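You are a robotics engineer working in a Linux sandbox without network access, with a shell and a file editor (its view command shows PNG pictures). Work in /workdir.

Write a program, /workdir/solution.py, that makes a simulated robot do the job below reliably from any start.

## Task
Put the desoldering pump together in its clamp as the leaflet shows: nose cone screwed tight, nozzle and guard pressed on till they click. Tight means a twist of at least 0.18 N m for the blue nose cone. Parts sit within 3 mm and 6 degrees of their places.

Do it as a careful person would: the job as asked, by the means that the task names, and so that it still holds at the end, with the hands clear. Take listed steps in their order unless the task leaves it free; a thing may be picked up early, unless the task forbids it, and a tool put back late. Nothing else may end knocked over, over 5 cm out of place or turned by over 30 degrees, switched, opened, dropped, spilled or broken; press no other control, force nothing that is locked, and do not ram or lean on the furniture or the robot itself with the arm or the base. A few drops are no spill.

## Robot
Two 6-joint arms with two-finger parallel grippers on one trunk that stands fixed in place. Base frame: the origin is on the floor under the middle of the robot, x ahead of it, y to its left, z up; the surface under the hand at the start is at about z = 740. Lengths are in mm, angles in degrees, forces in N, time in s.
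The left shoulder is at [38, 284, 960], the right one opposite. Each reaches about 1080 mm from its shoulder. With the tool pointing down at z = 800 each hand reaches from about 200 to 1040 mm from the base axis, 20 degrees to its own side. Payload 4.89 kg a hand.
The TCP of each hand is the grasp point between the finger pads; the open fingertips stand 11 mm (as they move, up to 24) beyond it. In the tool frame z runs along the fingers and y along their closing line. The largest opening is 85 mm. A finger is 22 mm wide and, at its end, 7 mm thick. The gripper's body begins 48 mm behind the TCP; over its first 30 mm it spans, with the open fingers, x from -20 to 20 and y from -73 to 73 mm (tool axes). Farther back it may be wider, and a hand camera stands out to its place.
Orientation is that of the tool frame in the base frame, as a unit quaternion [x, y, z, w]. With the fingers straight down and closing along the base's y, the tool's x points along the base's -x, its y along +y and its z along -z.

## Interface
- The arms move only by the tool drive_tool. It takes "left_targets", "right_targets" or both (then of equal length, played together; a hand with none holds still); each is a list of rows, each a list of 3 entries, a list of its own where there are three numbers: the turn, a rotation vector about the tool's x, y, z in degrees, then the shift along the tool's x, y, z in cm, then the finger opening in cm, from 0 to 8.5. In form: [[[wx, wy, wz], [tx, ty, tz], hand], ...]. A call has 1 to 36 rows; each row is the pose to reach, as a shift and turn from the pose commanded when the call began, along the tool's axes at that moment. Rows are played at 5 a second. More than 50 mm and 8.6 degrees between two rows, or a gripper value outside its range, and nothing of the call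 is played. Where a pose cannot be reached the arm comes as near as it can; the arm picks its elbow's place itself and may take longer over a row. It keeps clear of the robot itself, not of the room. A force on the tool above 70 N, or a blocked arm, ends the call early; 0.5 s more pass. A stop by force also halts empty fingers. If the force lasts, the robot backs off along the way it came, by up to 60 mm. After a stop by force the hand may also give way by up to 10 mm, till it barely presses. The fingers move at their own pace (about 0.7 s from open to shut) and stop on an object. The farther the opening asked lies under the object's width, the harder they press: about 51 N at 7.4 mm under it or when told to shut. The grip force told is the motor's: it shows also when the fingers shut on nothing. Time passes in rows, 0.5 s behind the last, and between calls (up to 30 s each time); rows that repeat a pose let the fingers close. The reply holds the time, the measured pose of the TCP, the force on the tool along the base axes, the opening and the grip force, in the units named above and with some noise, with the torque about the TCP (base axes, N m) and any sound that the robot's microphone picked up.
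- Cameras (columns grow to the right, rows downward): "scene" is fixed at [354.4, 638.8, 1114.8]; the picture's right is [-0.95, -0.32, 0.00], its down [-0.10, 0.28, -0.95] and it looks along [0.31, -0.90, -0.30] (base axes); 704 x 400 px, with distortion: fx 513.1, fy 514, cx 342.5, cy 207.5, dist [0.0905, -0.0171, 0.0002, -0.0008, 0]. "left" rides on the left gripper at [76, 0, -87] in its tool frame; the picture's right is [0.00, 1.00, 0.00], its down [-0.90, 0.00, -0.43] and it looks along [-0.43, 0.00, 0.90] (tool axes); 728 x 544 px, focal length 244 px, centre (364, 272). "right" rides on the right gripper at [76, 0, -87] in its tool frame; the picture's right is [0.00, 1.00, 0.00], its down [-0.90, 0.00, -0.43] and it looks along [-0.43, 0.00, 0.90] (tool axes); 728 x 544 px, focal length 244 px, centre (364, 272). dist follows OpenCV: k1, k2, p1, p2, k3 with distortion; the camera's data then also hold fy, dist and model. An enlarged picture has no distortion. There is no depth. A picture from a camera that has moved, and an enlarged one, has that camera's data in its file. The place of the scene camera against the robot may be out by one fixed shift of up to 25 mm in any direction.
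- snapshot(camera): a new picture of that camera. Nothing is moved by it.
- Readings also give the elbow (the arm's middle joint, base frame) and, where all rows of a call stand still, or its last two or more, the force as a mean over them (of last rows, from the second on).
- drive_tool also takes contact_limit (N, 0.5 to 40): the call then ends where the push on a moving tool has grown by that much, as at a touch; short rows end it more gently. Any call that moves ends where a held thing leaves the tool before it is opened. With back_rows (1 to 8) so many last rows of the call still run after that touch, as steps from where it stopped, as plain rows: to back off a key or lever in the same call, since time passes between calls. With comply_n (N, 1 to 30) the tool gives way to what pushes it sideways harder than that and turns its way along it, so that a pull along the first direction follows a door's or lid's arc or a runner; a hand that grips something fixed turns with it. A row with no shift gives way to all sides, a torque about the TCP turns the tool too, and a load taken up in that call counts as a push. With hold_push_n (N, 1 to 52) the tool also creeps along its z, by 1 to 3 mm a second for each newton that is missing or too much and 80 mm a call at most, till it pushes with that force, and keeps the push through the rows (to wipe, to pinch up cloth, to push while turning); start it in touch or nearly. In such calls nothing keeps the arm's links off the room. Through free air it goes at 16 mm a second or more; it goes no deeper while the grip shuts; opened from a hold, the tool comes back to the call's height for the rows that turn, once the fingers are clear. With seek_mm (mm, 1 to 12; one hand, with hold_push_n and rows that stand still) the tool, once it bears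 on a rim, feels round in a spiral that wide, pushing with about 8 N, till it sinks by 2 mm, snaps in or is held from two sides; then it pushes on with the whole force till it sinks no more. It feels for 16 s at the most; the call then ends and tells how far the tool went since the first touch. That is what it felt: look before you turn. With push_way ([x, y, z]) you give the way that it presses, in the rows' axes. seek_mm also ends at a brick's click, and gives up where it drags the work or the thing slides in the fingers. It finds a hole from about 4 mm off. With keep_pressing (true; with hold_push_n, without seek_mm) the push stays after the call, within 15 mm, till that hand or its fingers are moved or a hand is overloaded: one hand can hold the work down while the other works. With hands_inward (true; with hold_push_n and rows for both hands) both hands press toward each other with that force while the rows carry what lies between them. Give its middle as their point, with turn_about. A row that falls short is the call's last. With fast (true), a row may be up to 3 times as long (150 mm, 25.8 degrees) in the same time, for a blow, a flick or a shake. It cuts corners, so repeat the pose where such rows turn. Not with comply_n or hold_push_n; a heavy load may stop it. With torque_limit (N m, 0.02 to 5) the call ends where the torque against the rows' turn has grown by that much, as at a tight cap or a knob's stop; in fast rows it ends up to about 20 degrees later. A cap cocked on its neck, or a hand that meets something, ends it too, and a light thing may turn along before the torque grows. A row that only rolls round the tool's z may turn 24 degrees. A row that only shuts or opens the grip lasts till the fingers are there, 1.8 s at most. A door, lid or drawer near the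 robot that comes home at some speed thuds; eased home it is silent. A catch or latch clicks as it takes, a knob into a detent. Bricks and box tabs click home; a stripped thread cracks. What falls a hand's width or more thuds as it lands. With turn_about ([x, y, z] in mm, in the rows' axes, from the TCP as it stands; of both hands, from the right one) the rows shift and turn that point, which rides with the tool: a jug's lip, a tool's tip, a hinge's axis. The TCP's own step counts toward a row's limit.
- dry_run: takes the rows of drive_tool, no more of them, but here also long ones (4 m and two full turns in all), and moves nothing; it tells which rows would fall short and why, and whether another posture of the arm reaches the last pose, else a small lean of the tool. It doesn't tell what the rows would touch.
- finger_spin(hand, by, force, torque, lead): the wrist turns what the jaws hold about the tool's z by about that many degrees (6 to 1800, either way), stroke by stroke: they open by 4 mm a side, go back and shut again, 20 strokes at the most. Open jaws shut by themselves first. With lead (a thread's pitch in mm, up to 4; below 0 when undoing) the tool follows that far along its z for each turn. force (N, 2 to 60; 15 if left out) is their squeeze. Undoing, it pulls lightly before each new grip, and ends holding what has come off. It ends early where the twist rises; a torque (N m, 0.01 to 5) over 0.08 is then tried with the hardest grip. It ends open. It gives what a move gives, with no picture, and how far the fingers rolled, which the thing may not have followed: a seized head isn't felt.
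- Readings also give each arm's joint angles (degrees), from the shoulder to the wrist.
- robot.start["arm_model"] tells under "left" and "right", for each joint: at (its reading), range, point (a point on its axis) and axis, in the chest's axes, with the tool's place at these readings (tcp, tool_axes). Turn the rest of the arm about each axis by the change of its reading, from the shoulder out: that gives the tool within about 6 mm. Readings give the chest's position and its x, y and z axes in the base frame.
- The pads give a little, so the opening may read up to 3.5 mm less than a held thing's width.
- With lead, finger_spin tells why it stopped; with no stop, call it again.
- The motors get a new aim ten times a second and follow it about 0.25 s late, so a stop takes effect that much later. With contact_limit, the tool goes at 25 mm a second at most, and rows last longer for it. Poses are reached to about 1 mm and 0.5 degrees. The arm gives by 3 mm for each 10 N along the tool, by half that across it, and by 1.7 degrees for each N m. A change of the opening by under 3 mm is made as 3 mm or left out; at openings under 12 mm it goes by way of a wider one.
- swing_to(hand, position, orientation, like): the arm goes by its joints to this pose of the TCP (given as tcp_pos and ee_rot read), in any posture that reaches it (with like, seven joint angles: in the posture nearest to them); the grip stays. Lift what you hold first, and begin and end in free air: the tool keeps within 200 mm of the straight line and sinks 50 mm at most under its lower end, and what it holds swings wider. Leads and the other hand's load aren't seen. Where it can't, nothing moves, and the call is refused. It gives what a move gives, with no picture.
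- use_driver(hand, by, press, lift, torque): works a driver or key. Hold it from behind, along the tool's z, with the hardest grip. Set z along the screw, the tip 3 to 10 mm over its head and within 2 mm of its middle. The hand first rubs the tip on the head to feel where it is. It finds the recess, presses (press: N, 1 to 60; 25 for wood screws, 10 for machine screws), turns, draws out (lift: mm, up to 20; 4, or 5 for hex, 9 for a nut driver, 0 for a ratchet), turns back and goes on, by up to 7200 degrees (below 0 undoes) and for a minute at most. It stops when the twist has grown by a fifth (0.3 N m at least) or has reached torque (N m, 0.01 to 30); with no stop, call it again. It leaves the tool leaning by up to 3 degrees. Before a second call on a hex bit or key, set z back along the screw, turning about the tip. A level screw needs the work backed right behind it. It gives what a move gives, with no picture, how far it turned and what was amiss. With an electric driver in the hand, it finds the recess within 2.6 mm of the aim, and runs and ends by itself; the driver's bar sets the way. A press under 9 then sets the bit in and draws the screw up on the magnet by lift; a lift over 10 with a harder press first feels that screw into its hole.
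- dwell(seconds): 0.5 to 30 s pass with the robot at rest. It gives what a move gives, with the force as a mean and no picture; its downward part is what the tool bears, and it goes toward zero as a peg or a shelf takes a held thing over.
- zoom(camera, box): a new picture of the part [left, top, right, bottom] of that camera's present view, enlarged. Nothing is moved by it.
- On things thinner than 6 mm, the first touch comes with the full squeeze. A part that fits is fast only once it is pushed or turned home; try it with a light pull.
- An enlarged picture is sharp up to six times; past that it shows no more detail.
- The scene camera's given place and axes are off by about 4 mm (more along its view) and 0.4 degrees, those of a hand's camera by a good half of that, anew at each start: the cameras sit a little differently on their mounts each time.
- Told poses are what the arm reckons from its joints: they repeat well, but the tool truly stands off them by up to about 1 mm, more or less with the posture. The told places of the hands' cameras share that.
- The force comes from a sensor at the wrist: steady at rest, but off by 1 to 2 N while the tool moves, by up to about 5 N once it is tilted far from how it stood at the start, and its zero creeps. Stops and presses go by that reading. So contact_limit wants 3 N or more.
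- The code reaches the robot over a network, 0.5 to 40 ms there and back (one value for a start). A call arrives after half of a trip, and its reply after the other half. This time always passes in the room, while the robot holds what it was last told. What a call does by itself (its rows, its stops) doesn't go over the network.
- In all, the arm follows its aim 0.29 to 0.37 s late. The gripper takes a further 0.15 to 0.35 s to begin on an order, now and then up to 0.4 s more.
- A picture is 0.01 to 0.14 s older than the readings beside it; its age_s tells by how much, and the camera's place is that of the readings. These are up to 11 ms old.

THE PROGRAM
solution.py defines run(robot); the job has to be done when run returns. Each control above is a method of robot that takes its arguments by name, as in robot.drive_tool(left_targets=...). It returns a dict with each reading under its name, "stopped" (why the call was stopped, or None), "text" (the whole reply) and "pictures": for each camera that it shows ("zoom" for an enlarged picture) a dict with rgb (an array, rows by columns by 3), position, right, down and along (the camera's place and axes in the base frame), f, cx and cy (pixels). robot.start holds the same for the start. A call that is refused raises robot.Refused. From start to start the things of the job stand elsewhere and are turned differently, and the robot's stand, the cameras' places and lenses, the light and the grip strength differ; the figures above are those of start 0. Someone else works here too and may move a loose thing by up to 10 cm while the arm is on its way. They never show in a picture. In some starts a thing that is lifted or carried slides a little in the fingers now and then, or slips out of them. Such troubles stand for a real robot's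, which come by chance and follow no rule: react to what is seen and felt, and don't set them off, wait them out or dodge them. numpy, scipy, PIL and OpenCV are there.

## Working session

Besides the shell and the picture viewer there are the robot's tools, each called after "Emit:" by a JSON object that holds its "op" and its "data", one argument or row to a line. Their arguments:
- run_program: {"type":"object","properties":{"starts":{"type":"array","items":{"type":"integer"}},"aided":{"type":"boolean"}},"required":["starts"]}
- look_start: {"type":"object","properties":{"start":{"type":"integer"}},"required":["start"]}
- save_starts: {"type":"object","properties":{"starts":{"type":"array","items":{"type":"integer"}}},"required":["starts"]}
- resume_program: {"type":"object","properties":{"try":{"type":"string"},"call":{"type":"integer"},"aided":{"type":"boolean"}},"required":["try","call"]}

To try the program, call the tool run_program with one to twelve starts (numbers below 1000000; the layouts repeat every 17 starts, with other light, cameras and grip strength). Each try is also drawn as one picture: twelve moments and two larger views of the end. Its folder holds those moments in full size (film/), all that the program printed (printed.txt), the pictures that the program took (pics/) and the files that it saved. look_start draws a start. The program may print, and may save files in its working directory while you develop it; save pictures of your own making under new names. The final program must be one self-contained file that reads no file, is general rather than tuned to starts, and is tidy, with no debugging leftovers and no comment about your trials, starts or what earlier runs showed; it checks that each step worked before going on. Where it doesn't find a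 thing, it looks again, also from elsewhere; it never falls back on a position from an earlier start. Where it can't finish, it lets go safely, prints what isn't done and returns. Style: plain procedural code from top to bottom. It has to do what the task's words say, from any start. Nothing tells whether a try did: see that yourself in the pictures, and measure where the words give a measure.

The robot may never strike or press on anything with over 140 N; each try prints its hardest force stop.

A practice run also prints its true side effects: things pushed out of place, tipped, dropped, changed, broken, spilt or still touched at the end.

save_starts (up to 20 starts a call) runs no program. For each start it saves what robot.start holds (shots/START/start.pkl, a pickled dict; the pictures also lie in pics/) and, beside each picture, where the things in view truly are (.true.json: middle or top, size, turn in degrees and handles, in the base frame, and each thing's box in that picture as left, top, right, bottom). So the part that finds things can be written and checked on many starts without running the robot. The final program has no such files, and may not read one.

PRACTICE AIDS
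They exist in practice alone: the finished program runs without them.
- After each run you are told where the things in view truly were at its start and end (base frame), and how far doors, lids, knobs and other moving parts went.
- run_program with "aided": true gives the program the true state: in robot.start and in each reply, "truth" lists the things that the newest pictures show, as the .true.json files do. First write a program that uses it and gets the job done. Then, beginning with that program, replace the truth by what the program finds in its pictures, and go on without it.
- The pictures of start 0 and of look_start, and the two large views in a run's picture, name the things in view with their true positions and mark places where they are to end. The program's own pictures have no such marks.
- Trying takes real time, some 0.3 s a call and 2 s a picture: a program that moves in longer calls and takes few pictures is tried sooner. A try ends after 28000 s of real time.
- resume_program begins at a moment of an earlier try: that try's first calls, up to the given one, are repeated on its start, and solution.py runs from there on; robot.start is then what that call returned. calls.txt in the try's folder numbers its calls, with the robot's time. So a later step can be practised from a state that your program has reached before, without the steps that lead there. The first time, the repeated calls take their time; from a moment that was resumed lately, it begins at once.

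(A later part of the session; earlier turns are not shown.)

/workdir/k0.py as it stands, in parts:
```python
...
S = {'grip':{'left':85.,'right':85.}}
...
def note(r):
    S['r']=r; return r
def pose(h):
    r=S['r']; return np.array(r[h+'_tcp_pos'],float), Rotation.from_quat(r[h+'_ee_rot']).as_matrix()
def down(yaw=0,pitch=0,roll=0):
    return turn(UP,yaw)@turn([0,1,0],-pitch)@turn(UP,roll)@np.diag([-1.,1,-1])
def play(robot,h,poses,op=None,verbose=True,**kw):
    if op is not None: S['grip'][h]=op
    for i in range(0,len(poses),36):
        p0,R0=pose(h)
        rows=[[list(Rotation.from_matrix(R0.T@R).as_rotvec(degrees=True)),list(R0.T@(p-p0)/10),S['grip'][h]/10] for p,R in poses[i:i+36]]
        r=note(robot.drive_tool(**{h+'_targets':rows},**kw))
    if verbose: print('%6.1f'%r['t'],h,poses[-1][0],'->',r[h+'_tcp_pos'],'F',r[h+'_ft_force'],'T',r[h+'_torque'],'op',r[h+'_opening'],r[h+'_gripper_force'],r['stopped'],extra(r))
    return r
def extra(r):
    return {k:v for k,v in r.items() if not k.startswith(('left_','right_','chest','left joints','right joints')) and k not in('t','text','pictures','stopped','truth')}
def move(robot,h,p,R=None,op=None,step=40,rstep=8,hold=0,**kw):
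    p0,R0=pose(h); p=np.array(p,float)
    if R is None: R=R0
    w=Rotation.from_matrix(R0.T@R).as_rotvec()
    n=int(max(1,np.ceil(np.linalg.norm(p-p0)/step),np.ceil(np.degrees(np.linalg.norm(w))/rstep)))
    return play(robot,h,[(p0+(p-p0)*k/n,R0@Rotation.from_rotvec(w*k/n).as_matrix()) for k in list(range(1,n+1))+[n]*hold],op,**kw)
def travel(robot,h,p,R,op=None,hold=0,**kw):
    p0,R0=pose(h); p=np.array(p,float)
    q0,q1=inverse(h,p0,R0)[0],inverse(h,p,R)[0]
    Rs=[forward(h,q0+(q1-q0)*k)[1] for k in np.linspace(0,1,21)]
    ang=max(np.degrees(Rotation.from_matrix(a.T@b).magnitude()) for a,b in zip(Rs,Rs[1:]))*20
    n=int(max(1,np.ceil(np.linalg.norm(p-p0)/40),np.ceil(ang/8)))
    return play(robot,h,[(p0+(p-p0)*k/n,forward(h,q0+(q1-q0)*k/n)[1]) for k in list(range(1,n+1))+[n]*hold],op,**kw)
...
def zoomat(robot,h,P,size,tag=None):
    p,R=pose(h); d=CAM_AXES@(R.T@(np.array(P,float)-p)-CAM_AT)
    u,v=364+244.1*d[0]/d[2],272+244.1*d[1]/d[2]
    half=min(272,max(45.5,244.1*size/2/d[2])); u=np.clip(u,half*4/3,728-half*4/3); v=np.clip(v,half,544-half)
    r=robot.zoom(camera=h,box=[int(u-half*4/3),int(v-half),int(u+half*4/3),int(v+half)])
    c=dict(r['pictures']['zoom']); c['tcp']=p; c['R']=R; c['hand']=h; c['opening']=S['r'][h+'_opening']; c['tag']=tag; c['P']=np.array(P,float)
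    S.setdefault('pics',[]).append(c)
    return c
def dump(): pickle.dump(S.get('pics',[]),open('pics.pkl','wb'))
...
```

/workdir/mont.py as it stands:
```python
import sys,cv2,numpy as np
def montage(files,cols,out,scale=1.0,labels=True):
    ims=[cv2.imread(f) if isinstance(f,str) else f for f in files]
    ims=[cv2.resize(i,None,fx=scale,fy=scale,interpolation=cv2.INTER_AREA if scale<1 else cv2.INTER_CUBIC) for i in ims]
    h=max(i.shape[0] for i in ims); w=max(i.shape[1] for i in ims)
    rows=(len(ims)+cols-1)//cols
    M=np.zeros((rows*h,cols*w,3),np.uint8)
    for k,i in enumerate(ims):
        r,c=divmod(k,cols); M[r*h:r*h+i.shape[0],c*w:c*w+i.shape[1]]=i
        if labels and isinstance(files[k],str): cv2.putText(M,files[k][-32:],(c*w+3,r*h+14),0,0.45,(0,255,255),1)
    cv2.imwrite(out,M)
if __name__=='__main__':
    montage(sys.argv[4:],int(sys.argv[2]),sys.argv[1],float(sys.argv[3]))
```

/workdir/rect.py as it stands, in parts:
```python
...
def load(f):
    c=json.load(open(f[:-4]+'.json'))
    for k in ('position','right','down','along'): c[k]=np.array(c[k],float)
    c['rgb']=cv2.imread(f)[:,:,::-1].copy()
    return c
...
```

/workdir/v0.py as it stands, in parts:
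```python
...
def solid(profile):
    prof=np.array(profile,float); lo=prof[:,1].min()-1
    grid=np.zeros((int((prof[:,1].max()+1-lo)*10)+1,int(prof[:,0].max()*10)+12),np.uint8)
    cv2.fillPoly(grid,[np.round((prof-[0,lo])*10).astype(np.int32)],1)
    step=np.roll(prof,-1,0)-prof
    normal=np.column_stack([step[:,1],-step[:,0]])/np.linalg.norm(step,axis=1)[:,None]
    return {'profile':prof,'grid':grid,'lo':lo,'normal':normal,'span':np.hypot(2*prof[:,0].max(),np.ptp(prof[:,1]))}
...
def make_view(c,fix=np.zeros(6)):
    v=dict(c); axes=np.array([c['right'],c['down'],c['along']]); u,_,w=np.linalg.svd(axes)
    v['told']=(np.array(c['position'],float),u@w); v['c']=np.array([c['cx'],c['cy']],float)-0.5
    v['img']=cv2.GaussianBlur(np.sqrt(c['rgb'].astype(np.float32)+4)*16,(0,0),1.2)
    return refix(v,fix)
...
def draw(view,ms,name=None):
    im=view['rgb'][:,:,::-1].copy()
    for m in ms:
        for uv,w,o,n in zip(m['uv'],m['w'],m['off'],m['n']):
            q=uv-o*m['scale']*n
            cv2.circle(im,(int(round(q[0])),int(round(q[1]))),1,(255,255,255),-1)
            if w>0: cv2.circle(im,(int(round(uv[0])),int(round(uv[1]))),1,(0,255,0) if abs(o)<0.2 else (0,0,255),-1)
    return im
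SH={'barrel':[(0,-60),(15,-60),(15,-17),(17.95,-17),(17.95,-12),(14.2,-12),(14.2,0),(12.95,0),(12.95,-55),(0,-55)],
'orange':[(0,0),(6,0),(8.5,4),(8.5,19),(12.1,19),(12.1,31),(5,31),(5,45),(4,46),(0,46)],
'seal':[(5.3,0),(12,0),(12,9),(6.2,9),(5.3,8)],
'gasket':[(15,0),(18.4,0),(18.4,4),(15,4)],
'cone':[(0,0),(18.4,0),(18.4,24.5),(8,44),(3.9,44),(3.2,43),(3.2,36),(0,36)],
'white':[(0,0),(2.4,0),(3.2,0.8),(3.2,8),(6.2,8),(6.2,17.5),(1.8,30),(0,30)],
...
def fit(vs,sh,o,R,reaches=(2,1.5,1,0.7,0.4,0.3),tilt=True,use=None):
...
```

```bash
cd /workdir; cat > showp.py <<'E'
import sys,pickle,glob
from mont import montage
d=sys.argv[1] if len(sys.argv)>1 and sys.argv[1]!='-' else sorted(glob.glob('runs/*'))[-1]
pics=pickle.load(open(d+'/pics.pkl','rb'))
montage([p['rgb'][:,92:636,::-1] for p in pics],int(sys.argv[2]) if len(sys.argv)>2 else 6,'v/a.png',float(sys.argv[3]) if len(sys.argv)>3 else 0.55)
E
python3 showp.py; cat $(ls -d runs/* | tail -1)/printed.txt | cut -c1-230
```

```text
   3.5 right [ 587.   -226.85  980.39] -> [586.6, -226.9, 979.9] F [3.9, 2.7, -0.3] T [-0.14, 0.32, 0.4] op 85.1 0.0 None {}
   8.0 left [745. 129. 854.] -> [745.1, 129.7, 853.9] F [-0.7, -0.2, 0.7] T [0.01, -0.1, 0.01] op 43.7 0.2 None {}
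grip 21.8 19.3 [-0.1, 0.0, 1.2] [745.2, 129.8, 853.9]
  11.4 left [745. 129. 884.] -> [744.7, 128.4, 884.2] F [-0.1, -0.7, -0.5] T [0.09, -0.02, 0.0] op 21.8 19.5 None {}
  14.9 left [ 633.5  -99.1 1010. ] -> [632.8, -99.1, 1010.2] F [-0.2, 0.8, 0.3] T [-0.13, -0.04, -0.02] op 21.8 19.9 None {}
  15.8 left [633.5 -99.1 994. ] -> [633.9, -99.3, 993.9] F [0.0, -0.3, 0.7] T [0.04, -0.04, 0.0] op 21.8 18.8 None {}
  19.7 left [633.5 -99.1 913. ] -> [632.9, -99.3, 913.0] F [0.3, -0.1, 0.3] T [0.0, 0.04, 0.02] op 21.8 19.0 None {}
open 40.0 {}
  26.8 left [740.1  59.3 809. ] -> [740.4, 59.1, 808.6] F [-0.1, -0.5, 0.1] T [0.05, -0.04, -0.01] op 31.8 0.1 None {}
grip 10.0 26.1 [0.1, -0.9, 0.2] [740.4, 59.1, 808.7]
  30.1 left [740.1  59.3 839. ] -> [740.1, 58.9, 838.9] F [-0.1, -0.8, -0.8] T [0.1, -0.04, 0.0] op 10.0 26.2 None {}
  33.2 left [633.5 -99.1 980. ] -> [633.3, -99.7, 979.3] F [0.3, 0.3, -0.2] T [-0.05, 0.03, -0.01] op 10.0 26.1 None {}
  34.0 left [633.5 -99.1 947. ] -> [634.0, -98.2, 947.6] F [0.4, -0.1, 0.1] T [0.0, 0.04, 0.01] op 10.0 26.0 None {}
  36.7 left [633.5 -99.1 912. ] -> [633.9, -99.3, 916.2] F [0.0, -0.2, -0.1] T [0.02, -0.02, 0.01] op 10.0 26.5 stopped in row 9 (left hand): the force on the tool changed by as much as was asked; the commanded pose now lies on th
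open 29.6 {}
  44.6 left [683.1 133.3 783.5] -> [683.2, 133.7, 783.8] F [-0.1, -0.4, 0.3] T [0.05, -0.02, 0.0] op 45.5 0.0 None {}
grip 22.6 6.5 [-0.3, -0.4, 0.2] [683.2, 133.7, 783.8]
  47.5 left [683.1 133.3 813.5] -> [682.5, 132.8, 813.1] F [-0.2, -0.3, -0.4] T [0.04, -0.03, -0.01] op 22.6 6.5 None {}
  51.1 left [633.5 -99.1 980. ] -> [633.9, -99.9, 979.2] F [-0.2, -0.1, -0.4] T [0.02, -0.05, 0.0] op 22.6 5.8 None {}
  52.1 left [633.5 -99.1 936. ] -> [633.3, -98.4, 936.3] F [0.0, 0.0, 0.5] T [0.0, 0.0, 0.0] op 22.6 6.9 None {}
  54.2 left [633.5 -99.1 913. ] -> [634.5, -98.7, 922.1] F [-0.1, -0.3, -0.6] T [0.04, -0.03, -0.01] op 23.3 8.3 stopped in row 8 (left hand): the force on the tool changed by as much as was asked; the commanded pose now lies on t
open 44.8 {}
  61.5 left [678.   63.9 779. ] -> [678.7, 63.9, 779.3] F [-0.1, -0.7, 0.6] T [0.09, -0.05, 0.0] op 58.8 0.1 None {}
grip 36.6 18.8 [-0.5, -0.4, 0.4] [678.7, 64.0, 779.3]
  64.5 left [678.   63.9 809. ] -> [678.2, 63.3, 809.1] F [0.1, -0.3, -0.3] T [0.04, 0.0, -0.02] op 36.6 19.2 None {}
  67.8 left [633.5 -99.1 980. ] -> [632.3, -98.7, 980.2] F [-0.2, -0.2, -0.2] T [0.02, -0.02, 0.0] op 36.6 18.3 None {}
  68.8 left [633.5 -99.1 935. ] -> [633.7, -98.9, 934.8] F [-0.5, -0.2, 0.1] T [0.01, -0.09, -0.01] op 36.6 19.0 None {}
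  72.3 left [633.5 -99.1 895. ] -> [633.7, -98.9, 896.2] F [-0.6, -0.3, 2.7] T [0.03, -0.05, 0.0] op 36.6 18.6 None {}
open 54.8 {}
  76.9 left [ 600.  150. 1000.] -> [600.5, 150.1, 1000.6] F [-0.5, -0.6, 0.0] T [0.09, -0.1, -0.01] op 54.8 0.0 None {}
  80.3 right [ 600. -300. 1000.] -> [600.4, -300.2, 1000.4] F [-0.4, 0.4, 0.1] T [-0.05, -0.08, -0.02] op 85.1 0.0 None {}
  83.8 left [587.    28.65 980.39] -> [586.6, 28.8, 981.4] F [0.8, 0.0, -0.3] T [-0.1, -0.02, -0.16] op 54.8 0.0 None {}
  87.8 right [ 672.  -311.9  781. ] -> [672.0, -311.8, 781.5] F [-0.6, 0.1, 1.0] T [-0.02, -0.09, 0.02] op 59.2 0.0 None {}
grip 36.3 19.8 [-0.4, 0.2, 0.8] [672.1, -311.8, 781.5]
  91.3 right [ 672.  -311.9  811. ] -> [672.7, -312.2, 810.7] F [0.0, 0.3, -0.4] T [-0.05, -0.03, -0.02] op 36.3 19.5 None {}
  94.8 right [633.5 -99.1 980. ] -> [633.1, -98.9, 980.4] F [-0.2, -0.3, 0.0] T [0.04, -0.06, 0.01] op 36.3 19.4 None {}
  95.8 right [633.5 -99.1 937. ] -> [633.5, -98.9, 936.5] F [-0.3, 0.0, 0.0] T [0.01, -0.04, 0.0] op 36.3 18.9 None {}
  99.5 right [633.5 -99.1 909. ] -> [633.5, -99.0, 916.7] F [-0.5, 0.2, 1.7] T [-0.08, -0.03, 0.01] op 36.3 19.5 stopped in row 14 (right hand): the force on the tool changed by as much as was asked; the commanded pose now lies on
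```

View /workdir/v/a.png

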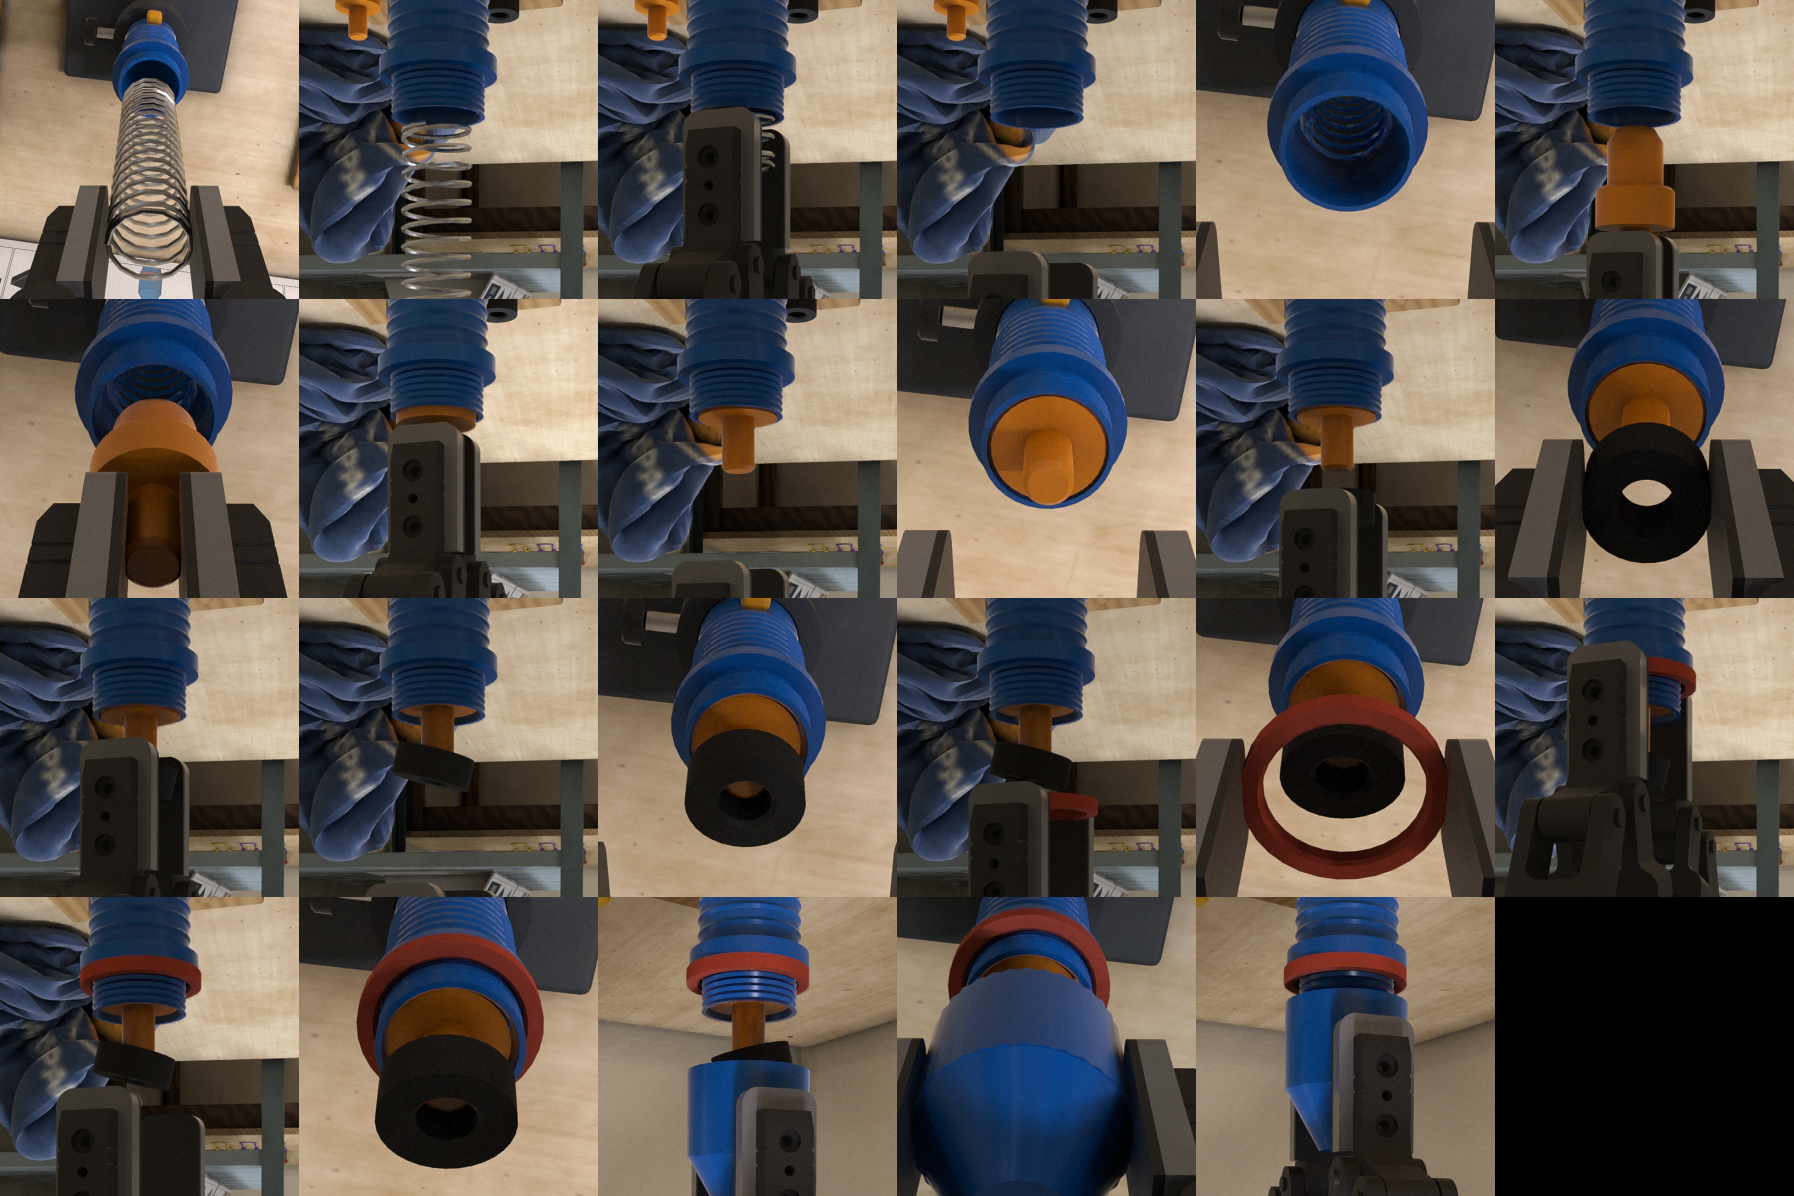

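```bash
cd /workdir; grep -n -E " (5[0-9])\.[0-9] s" runs/008_start4/calls.txt; python3 - <<'E'
s=open('k0.py').read()
s=s.replace("if verbose: print('%6.1f'%r['t'],h,poses[-1][0],'->',r[h+'_tcp_pos'],'F',r[h+'_ft_force'],'T',r[h+'_torque'],'op',r[h+'_opening'],r[h+'_gripper_force'],r['stopped'],extra(r))","if verbose: show(h,'%.1f'%poses[-1][0][2])")
s=s.replace("not k.startswith(('left_',","not k.startswith(('stopped','left_',")
s+='''
def show(h,what=''):
    r=S['r']; print('%6.1f'%r['t'],what,r[h+'_tcp_pos'],'F',r[h+'_ft_force'],'Tz',r[h+'_torque'][2],'op',r[h+'_opening'],r[h+'_gripper_force'],(r['stopped'] or '')[:70],extra(r) or '',file=LOG,flush=True)
def grip(robot,h,op):
    note(robot.drive_tool(**{h+'_targets':[[[0,0,0],[0,0,0],op/10]]*3})); S['grip'][h]=op; show(h,'grip %.1f'%op)
LOG=open('log.txt','w')
'''
open('k0.py','w').write(s)
E
cat k0.py > solution.py; cat >> solution.py <<'E'
def run(robot):
    note(robot.start); h='left'; S['grip']['left']=21; R=down(0)
    B=np.array([633.2,-99.4,887.])
    zoomat(robot,'right',B+[0,0,10],70)
    move(robot,h,[*B[:2],930],R)
    for i in range(14):
        note(robot.drive_tool(left_targets=[[[0,0,0],[0,0,0.15],2.1]]*3)); show(h)
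        if i%3==2: zoomat(robot,'right',B+[0,0,10],70); zoomat(robot,'left',B+[0,0,10],70)
    grip(robot,h,40); move(robot,h,[*B[:2],960],R); zoomat(robot,'right',B+[0,0,10],70); zoomat(robot,'left',B+[0,0,10],70)
    dump()
E
```

```text
40:40 51.1 s drive_tool
41:41 52.1 s drive_tool
42:42 52.1 s zoom
43:43 52.1 s zoom
44:44 54.2 s drive_tool
45:45 54.3 s zoom
46:46 55.9 s drive_tool
47:47 56.8 s drive_tool
48:48 56.8 s zoom
49:49 56.8 s zoom
50:50 58.4 s drive_tool
```

Emit:
{"op": "resume_program", "data": {
  "try": "runs/008_start4",
  "call": 41,
  "aided": true
}}

```text
start 4: the program ran to its end; ended at 74 s after 28 calls; force stops 0; side effects: none; picture: runs/009_start4/film.png
truly, at the start (base frame, mm): clamped pump barrel middle [633.0, -99.0, 813.0], turned -97.0 degrees; long steel spring middle [745.0, 129.0, 796.0], turned -94.0 degrees; orange piston middle [740.0, 59.0, 775.0], turned -94.0 degrees; black piston seal middle [683.0, 133.0, 762.0], turned -94.0 degrees; red fibre gasket middle [678.0, 64.0, 760.0], turned -94.0 degrees; blue nose cone middle [672.0, -312.0, 772.0], turned 81.0 degrees; white nozzle middle [638.0, -247.0, 769.0], turned -104.0 degrees; yellow nozzle guard middle [621.0, -315.0, 763.0], turned -104.0 degrees; nozzle rest middle [660.0, -288.0, 751.0], turned -104.0 degrees; piston rest middle [713.0, 96.0, 755.0], turned -94.0 degrees
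truly, at the end (base frame, mm): clamped pump barrel middle [633.0, -99.0, 813.0], turned -97.0 degrees; long steel spring middle [632.0, -100.0, 826.0], turned -99.0 degrees; orange piston middle [633.0, -99.0, 878.0], turned -96.0 degrees; black piston seal middle [634.0, -99.0, 901.0], turned -104.0 degrees; red fibre gasket middle [678.0, 64.0, 760.0], turned -94.0 degrees; blue nose cone middle [672.0, -312.0, 772.0], turned 81.0 degrees; white nozzle middle [638.0, -247.0, 769.0], turned -104.0 degrees; yellow nozzle guard middle [621.0, -315.0, 763.0], turned -104.0 degrees; nozzle rest middle [660.0, -288.0, 751.0], turned -104.0 degrees; piston rest middle [713.0, 96.0, 755.0], turned -94.0 degrees; desoldering pump leaflet middle [942.0, -114.0, 873.0], turned -100.0 degrees
```

```bash
cd /workdir; python3 showp.py - 6 0.5; cat $(ls -d runs/* | tail -1)/log.txt
```

```text
  53.0 930.0 [634.1, -99.6, 930.0] F [-0.5, -0.2, 0.0] Tz 0.0 op 22.6 6.3  
  54.2  [634.2, -99.8, 927.9] F [-0.3, -0.1, 0.7] Tz 0.0 op 22.6 6.1  
  55.5  [634.1, -99.8, 927.8] F [-0.8, -0.9, 2.9] Tz 0.0 op 22.9 6.9  
  56.7  [634.1, -99.3, 927.0] F [-0.1, -0.5, 3.7] Tz 0.02 op 22.9 6.5  
  58.0  [634.2, -99.5, 925.3] F [-0.1, -0.4, 3.8] Tz 0.01 op 22.6 6.0  
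  59.2  [634.2, -99.4, 924.0] F [-0.1, 0.1, 4.4] Tz 0.02 op 22.6 6.3  
  60.4  [634.0, -99.3, 922.7] F [0.2, 0.0, 4.2] Tz 0.0 op 23.7 9.9  
  61.7  [633.8, -99.1, 921.8] F [0.3, 0.0, 5.8] Tz 0.01 op 23.7 10.4  
  63.0  [633.8, -99.1, 920.3] F [0.4, 0.1, 6.3] Tz 0.02 op 23.7 10.1  
  64.2  [633.7, -99.0, 918.2] F [0.2, -0.3, 5.3] Tz 0.02 op 23.3 8.6  
  65.5  [633.7, -99.0, 918.1] F [0.0, -0.5, 6.6] Tz 0.01 op 23.3 8.7  
  66.7  [633.4, -99.0, 915.3] F [-0.2, -0.2, 6.0] Tz 0.02 op 23.3 7.7  
  68.0  [633.5, -99.0, 915.3] F [-0.2, -0.5, 6.9] Tz 0.02 op 23.3 7.5  
  69.2  [633.8, -99.1, 912.4] F [0.0, -0.3, 5.4] Tz -0.01 op 22.9 7.8  
  70.5  [634.0, -99.1, 911.9] F [-0.2, -0.2, 7.2] Tz -0.01 op 22.9 8.0  
  72.5 grip 40.0 [633.9, -99.0, 911.9] F [0.0, -0.3, 0.3] Tz 0.0 op 40.3 0.0  
  73.5 960.0 [633.3, -99.8, 956.8] F [-0.2, 0.0, -0.4] Tz 0.0 op 40.3 0.0  
```

View /workdir/v/a.png

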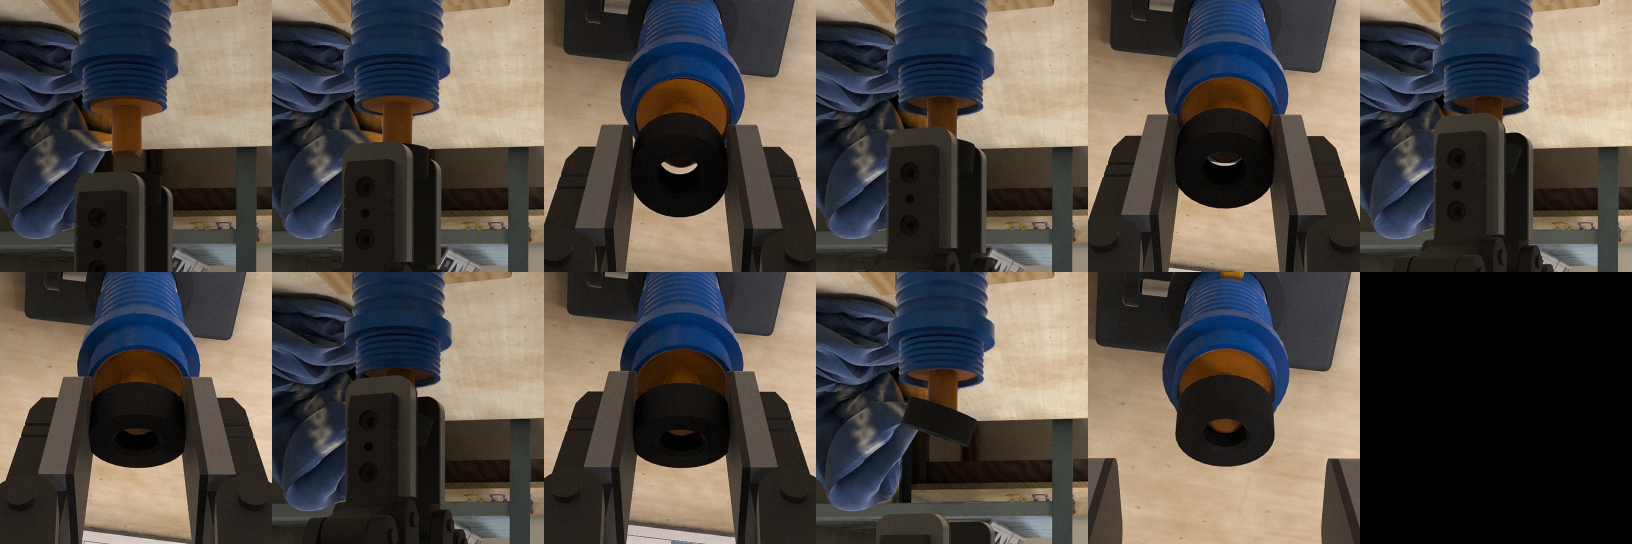

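```bash
cd /workdir; sed -i "s/^'orange':.*/'orange':[(0,0),(6,0),(8.7,4),(8.7,18),(12.1,18),(12.1,30),(5,30),(5,45),(4,46),(0,46)],/; s/^'seal':.*/'seal':[(6.2,0),(12,0),(12,9),(6.2,9),(5.25,8),(5.25,1)],/; s/^'guard':.*/'guard':[(6.9,0),(8.95,0),(8.95,25.5),(7.45,27),(0,27),(0,24),(6.4,24),(6.4,0.6)]}/" v0.py; python3 - <<'E'
exec(open('k0.py').read()); exec(open('v0.py').read())
from mont import montage
fix=np.array([0.01,-1.47,2.63,0.23,0.05,0.1])
pics=pickle.load(open('runs/008_start4/pics.pkl','rb'))
ims=[]
v=make_view(pics[11],fix); print(v['tcp'])
o,R,ms=fit([v],solid(SH['seal']),v['tcp']-[0,0,25.5],np.eye(3),reaches=(1,.7,.5,.4,.3),use=lambda P,o,i:i>-1); print(o,R[:,2]); ims.append(draw(v,ms))
v=make_view(pics[9],fix)
o,R,ms=fit([v],solid(SH['orange']),np.array([633,-99.5,855]),np.eye(3),reaches=(1,.7,.5,.4,.3),use=lambda P,o,i:(i>=5)); print(o+46*R[:,2],R[:,2]); ims.append(draw(v,ms))
pics=pickle.load(open('runs/009_start4/pics.pkl','rb'))
ims+=[pics[2]['rgb'][:,:,::-1],pics[9]['rgb'][:,:,::-1]]
montage([np.clip(255*(i[60:,130:600]/200.)**0.55,0,255).astype(np.uint8) for i in ims],4,'v/a.png',1.0)
E
```

```text
[633.3 -98.4 936.3]
[637.55 -98.77 905.12] [-0.07 -0.    1.  ]
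[632.58 -99.05 904.32] [-0.02  0.    1.  ]
```

View /workdir/v/a.png

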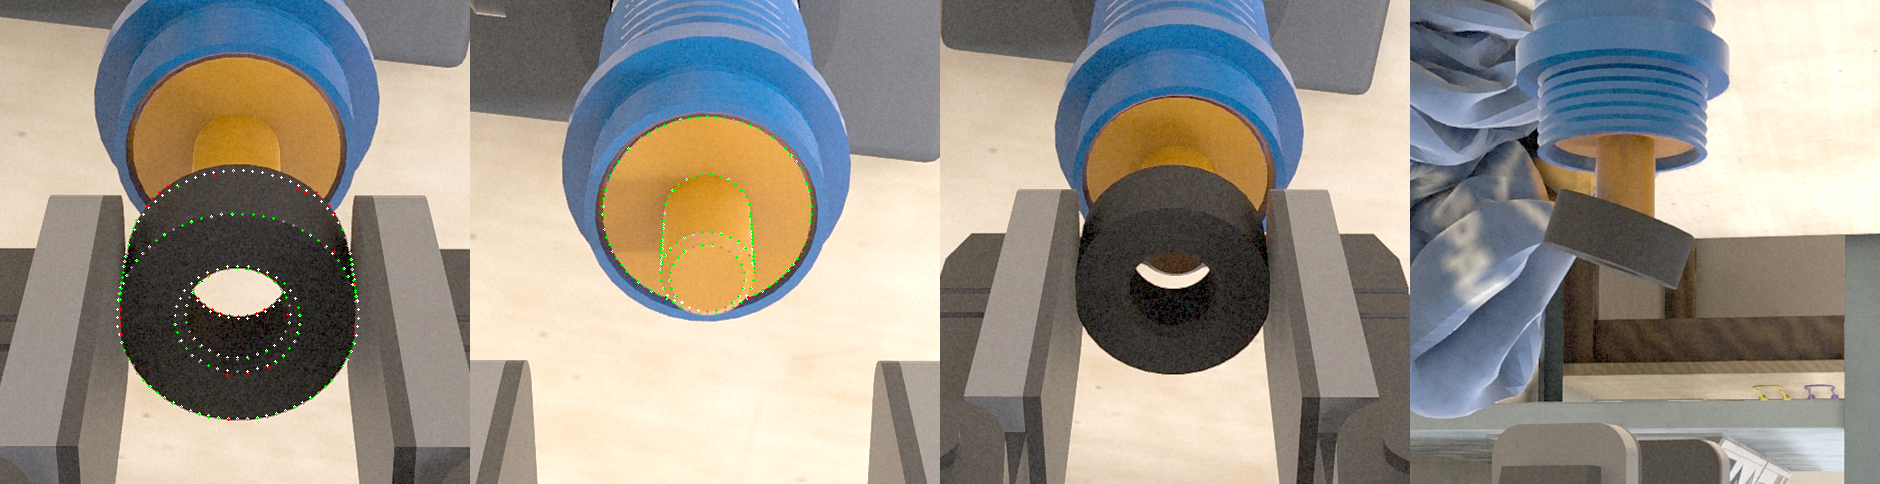

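```bash
cd /workdir; grep -n -E " (4[0-7])\.[0-9] s" runs/008_start4/calls.txt; cat k0.py > solution.py; cat >> solution.py <<'E'
def run(robot):
    note(robot.start); h='left'; R=down(0)
    B=np.array([633.2,-99.3,887.])
    grip(robot,h,23.2); note(robot.dwell(seconds=1)); show(h)
    p=pose(h)[0]
    move(robot,h,p+[0,0,30],R,step=10); move(robot,h,[*p[:2],980],R); travel(robot,h,[*B[:2],980],R)
    move(robot,h,[*B[:2],940],R); zoomat(robot,'left',B+[0,0,20],60)
    move(robot,h,[*B[:2],932],R)
    zoomat(robot,'right',B+[0,0,10],70)
    for i in range(10):
        note(robot.drive_tool(left_targets=[[[0,0,0],[0,0,0.2],2.32]]*3)); show(h)
        if i%3==2: zoomat(robot,'right',B+[0,0,10],70); zoomat(robot,'left',B+[0,0,10],70)
    grip(robot,h,40); move(robot,h,[*B[:2],960],R); zoomat(robot,'right',B+[0,0,10],70); zoomat(robot,'left',B+[0,0,10],70)
    dump()
E
```

```text
34:34 41.5 s drive_tool
35:35 43.2 s drive_tool
36:36 44.6 s drive_tool
37:37 46.2 s drive_tool
38:38 47.5 s drive_tool
```

Emit:
{"op": "resume_program", "data": {
  "try": "runs/008_start4",
  "call": 36,
  "aided": true
}}

```text
start 4: the program ran to its end; ended at 71 s after 29 calls; force stops 0; side effects: none; picture: runs/010_start4/film.png
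truly, at the start (base frame, mm): clamped pump barrel middle [633.0, -99.0, 813.0], turned -97.0 degrees; long steel spring middle [745.0, 129.0, 796.0], turned -94.0 degrees; orange piston middle [740.0, 59.0, 775.0], turned -94.0 degrees; black piston seal middle [683.0, 133.0, 762.0], turned -94.0 degrees; red fibre gasket middle [678.0, 64.0, 760.0], turned -94.0 degrees; blue nose cone middle [672.0, -312.0, 772.0], turned 81.0 degrees; white nozzle middle [638.0, -247.0, 769.0], turned -104.0 degrees; yellow nozzle guard middle [621.0, -315.0, 763.0], turned -104.0 degrees; nozzle rest middle [660.0, -288.0, 751.0], turned -104.0 degrees; piston rest middle [713.0, 96.0, 755.0], turned -94.0 degrees
truly, at the end (base frame, mm): clamped pump barrel middle [633.0, -99.0, 813.0], turned -97.0 degrees; long steel spring middle [633.0, -99.0, 827.0], turned -100.0 degrees; orange piston middle [633.0, -99.0, 880.0], turned -97.0 degrees; black piston seal middle [634.0, -100.0, 907.0], turned -96.0 degrees; red fibre gasket middle [678.0, 64.0, 760.0], turned -94.0 degrees; blue nose cone middle [672.0, -312.0, 772.0], turned 81.0 degrees; white nozzle middle [638.0, -247.0, 769.0], turned -104.0 degrees; yellow nozzle guard middle [621.0, -315.0, 763.0], turned -104.0 degrees; nozzle rest middle [660.0, -288.0, 751.0], turned -104.0 degrees; piston rest middle [713.0, 96.0, 755.0], turned -94.0 degrees; desoldering pump leaflet middle [942.0, -114.0, 873.0], turned -100.0 degrees
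```

```bash
cd /workdir; python3 showp.py - 5 0.5; cat $(ls -d runs/* | tail -1)/log.txt
```

```text
  46.2 grip 23.2 [683.0, 133.5, 783.6] F [-0.2, -0.3, 0.0] Tz 0.0 op 24.1 0.5  
  47.7  [683.0, 133.5, 783.6] F [-0.2, -0.3, 0.3] Tz -0.01 op 24.1 0.7  
  49.0 813.6 [682.9, 133.1, 813.1] F [-0.2, -0.2, -0.5] Tz -0.01 op 24.1 1.0  
  50.6 980.0 [682.8, 134.5, 980.7] F [-0.3, -0.1, -0.3] Tz 0.0 op 24.1 0.2  
  53.3 980.0 [633.5, -99.3, 979.3] F [0.2, 0.1, -0.6] Tz 0.0 op 24.1 0.9  
  55.0 940.0 [633.6, -100.2, 940.6] F [0.0, -0.3, -0.1] Tz -0.01 op 24.1 1.2  
  55.9 932.0 [632.5, -99.1, 932.4] F [0.2, -0.2, 0.3] Tz 0.0 op 24.1 0.4  
  57.1  [633.5, -99.1, 930.3] F [-0.1, -0.4, 0.0] Tz 0.02 op 24.1 0.8  
  58.4  [633.5, -99.2, 928.1] F [0.4, -0.2, -0.1] Tz 0.0 op 24.1 0.2  
  59.6  [633.4, -99.2, 926.2] F [0.6, -0.3, 0.7] Tz 0.0 op 24.1 0.8  
  60.9  [633.5, -99.1, 924.0] F [0.4, -0.3, 0.7] Tz 0.0 op 24.1 0.8  
  62.1  [633.7, -99.1, 922.1] F [-0.2, -0.4, 0.7] Tz 0.0 op 23.7 0.2  
  63.3  [633.5, -99.2, 920.1] F [0.1, -0.3, 0.5] Tz 0.0 op 23.7 0.6  
  64.6  [633.4, -99.3, 918.2] F [-0.3, -0.3, 0.8] Tz -0.01 op 23.7 0.6  
  65.9  [633.4, -99.1, 916.0] F [-0.1, -0.2, 0.0] Tz 0.0 op 23.7 0.2  
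  67.1  [633.4, -99.3, 914.0] F [0.2, -0.1, 0.2] Tz 0.0 op 23.7 0.1  
  68.4  [633.4, -99.2, 912.1] F [-0.3, -0.5, 0.4] Tz 0.02 op 23.7 0.0  
  70.0 grip 40.0 [633.4, -99.2, 912.1] F [-0.2, -0.2, 0.0] Tz 0.01 op 40.7 0.0  
  71.0 960.0 [632.5, -98.9, 959.9] F [0.1, -0.1, -0.6] Tz -0.04 op 40.7 0.0  
```

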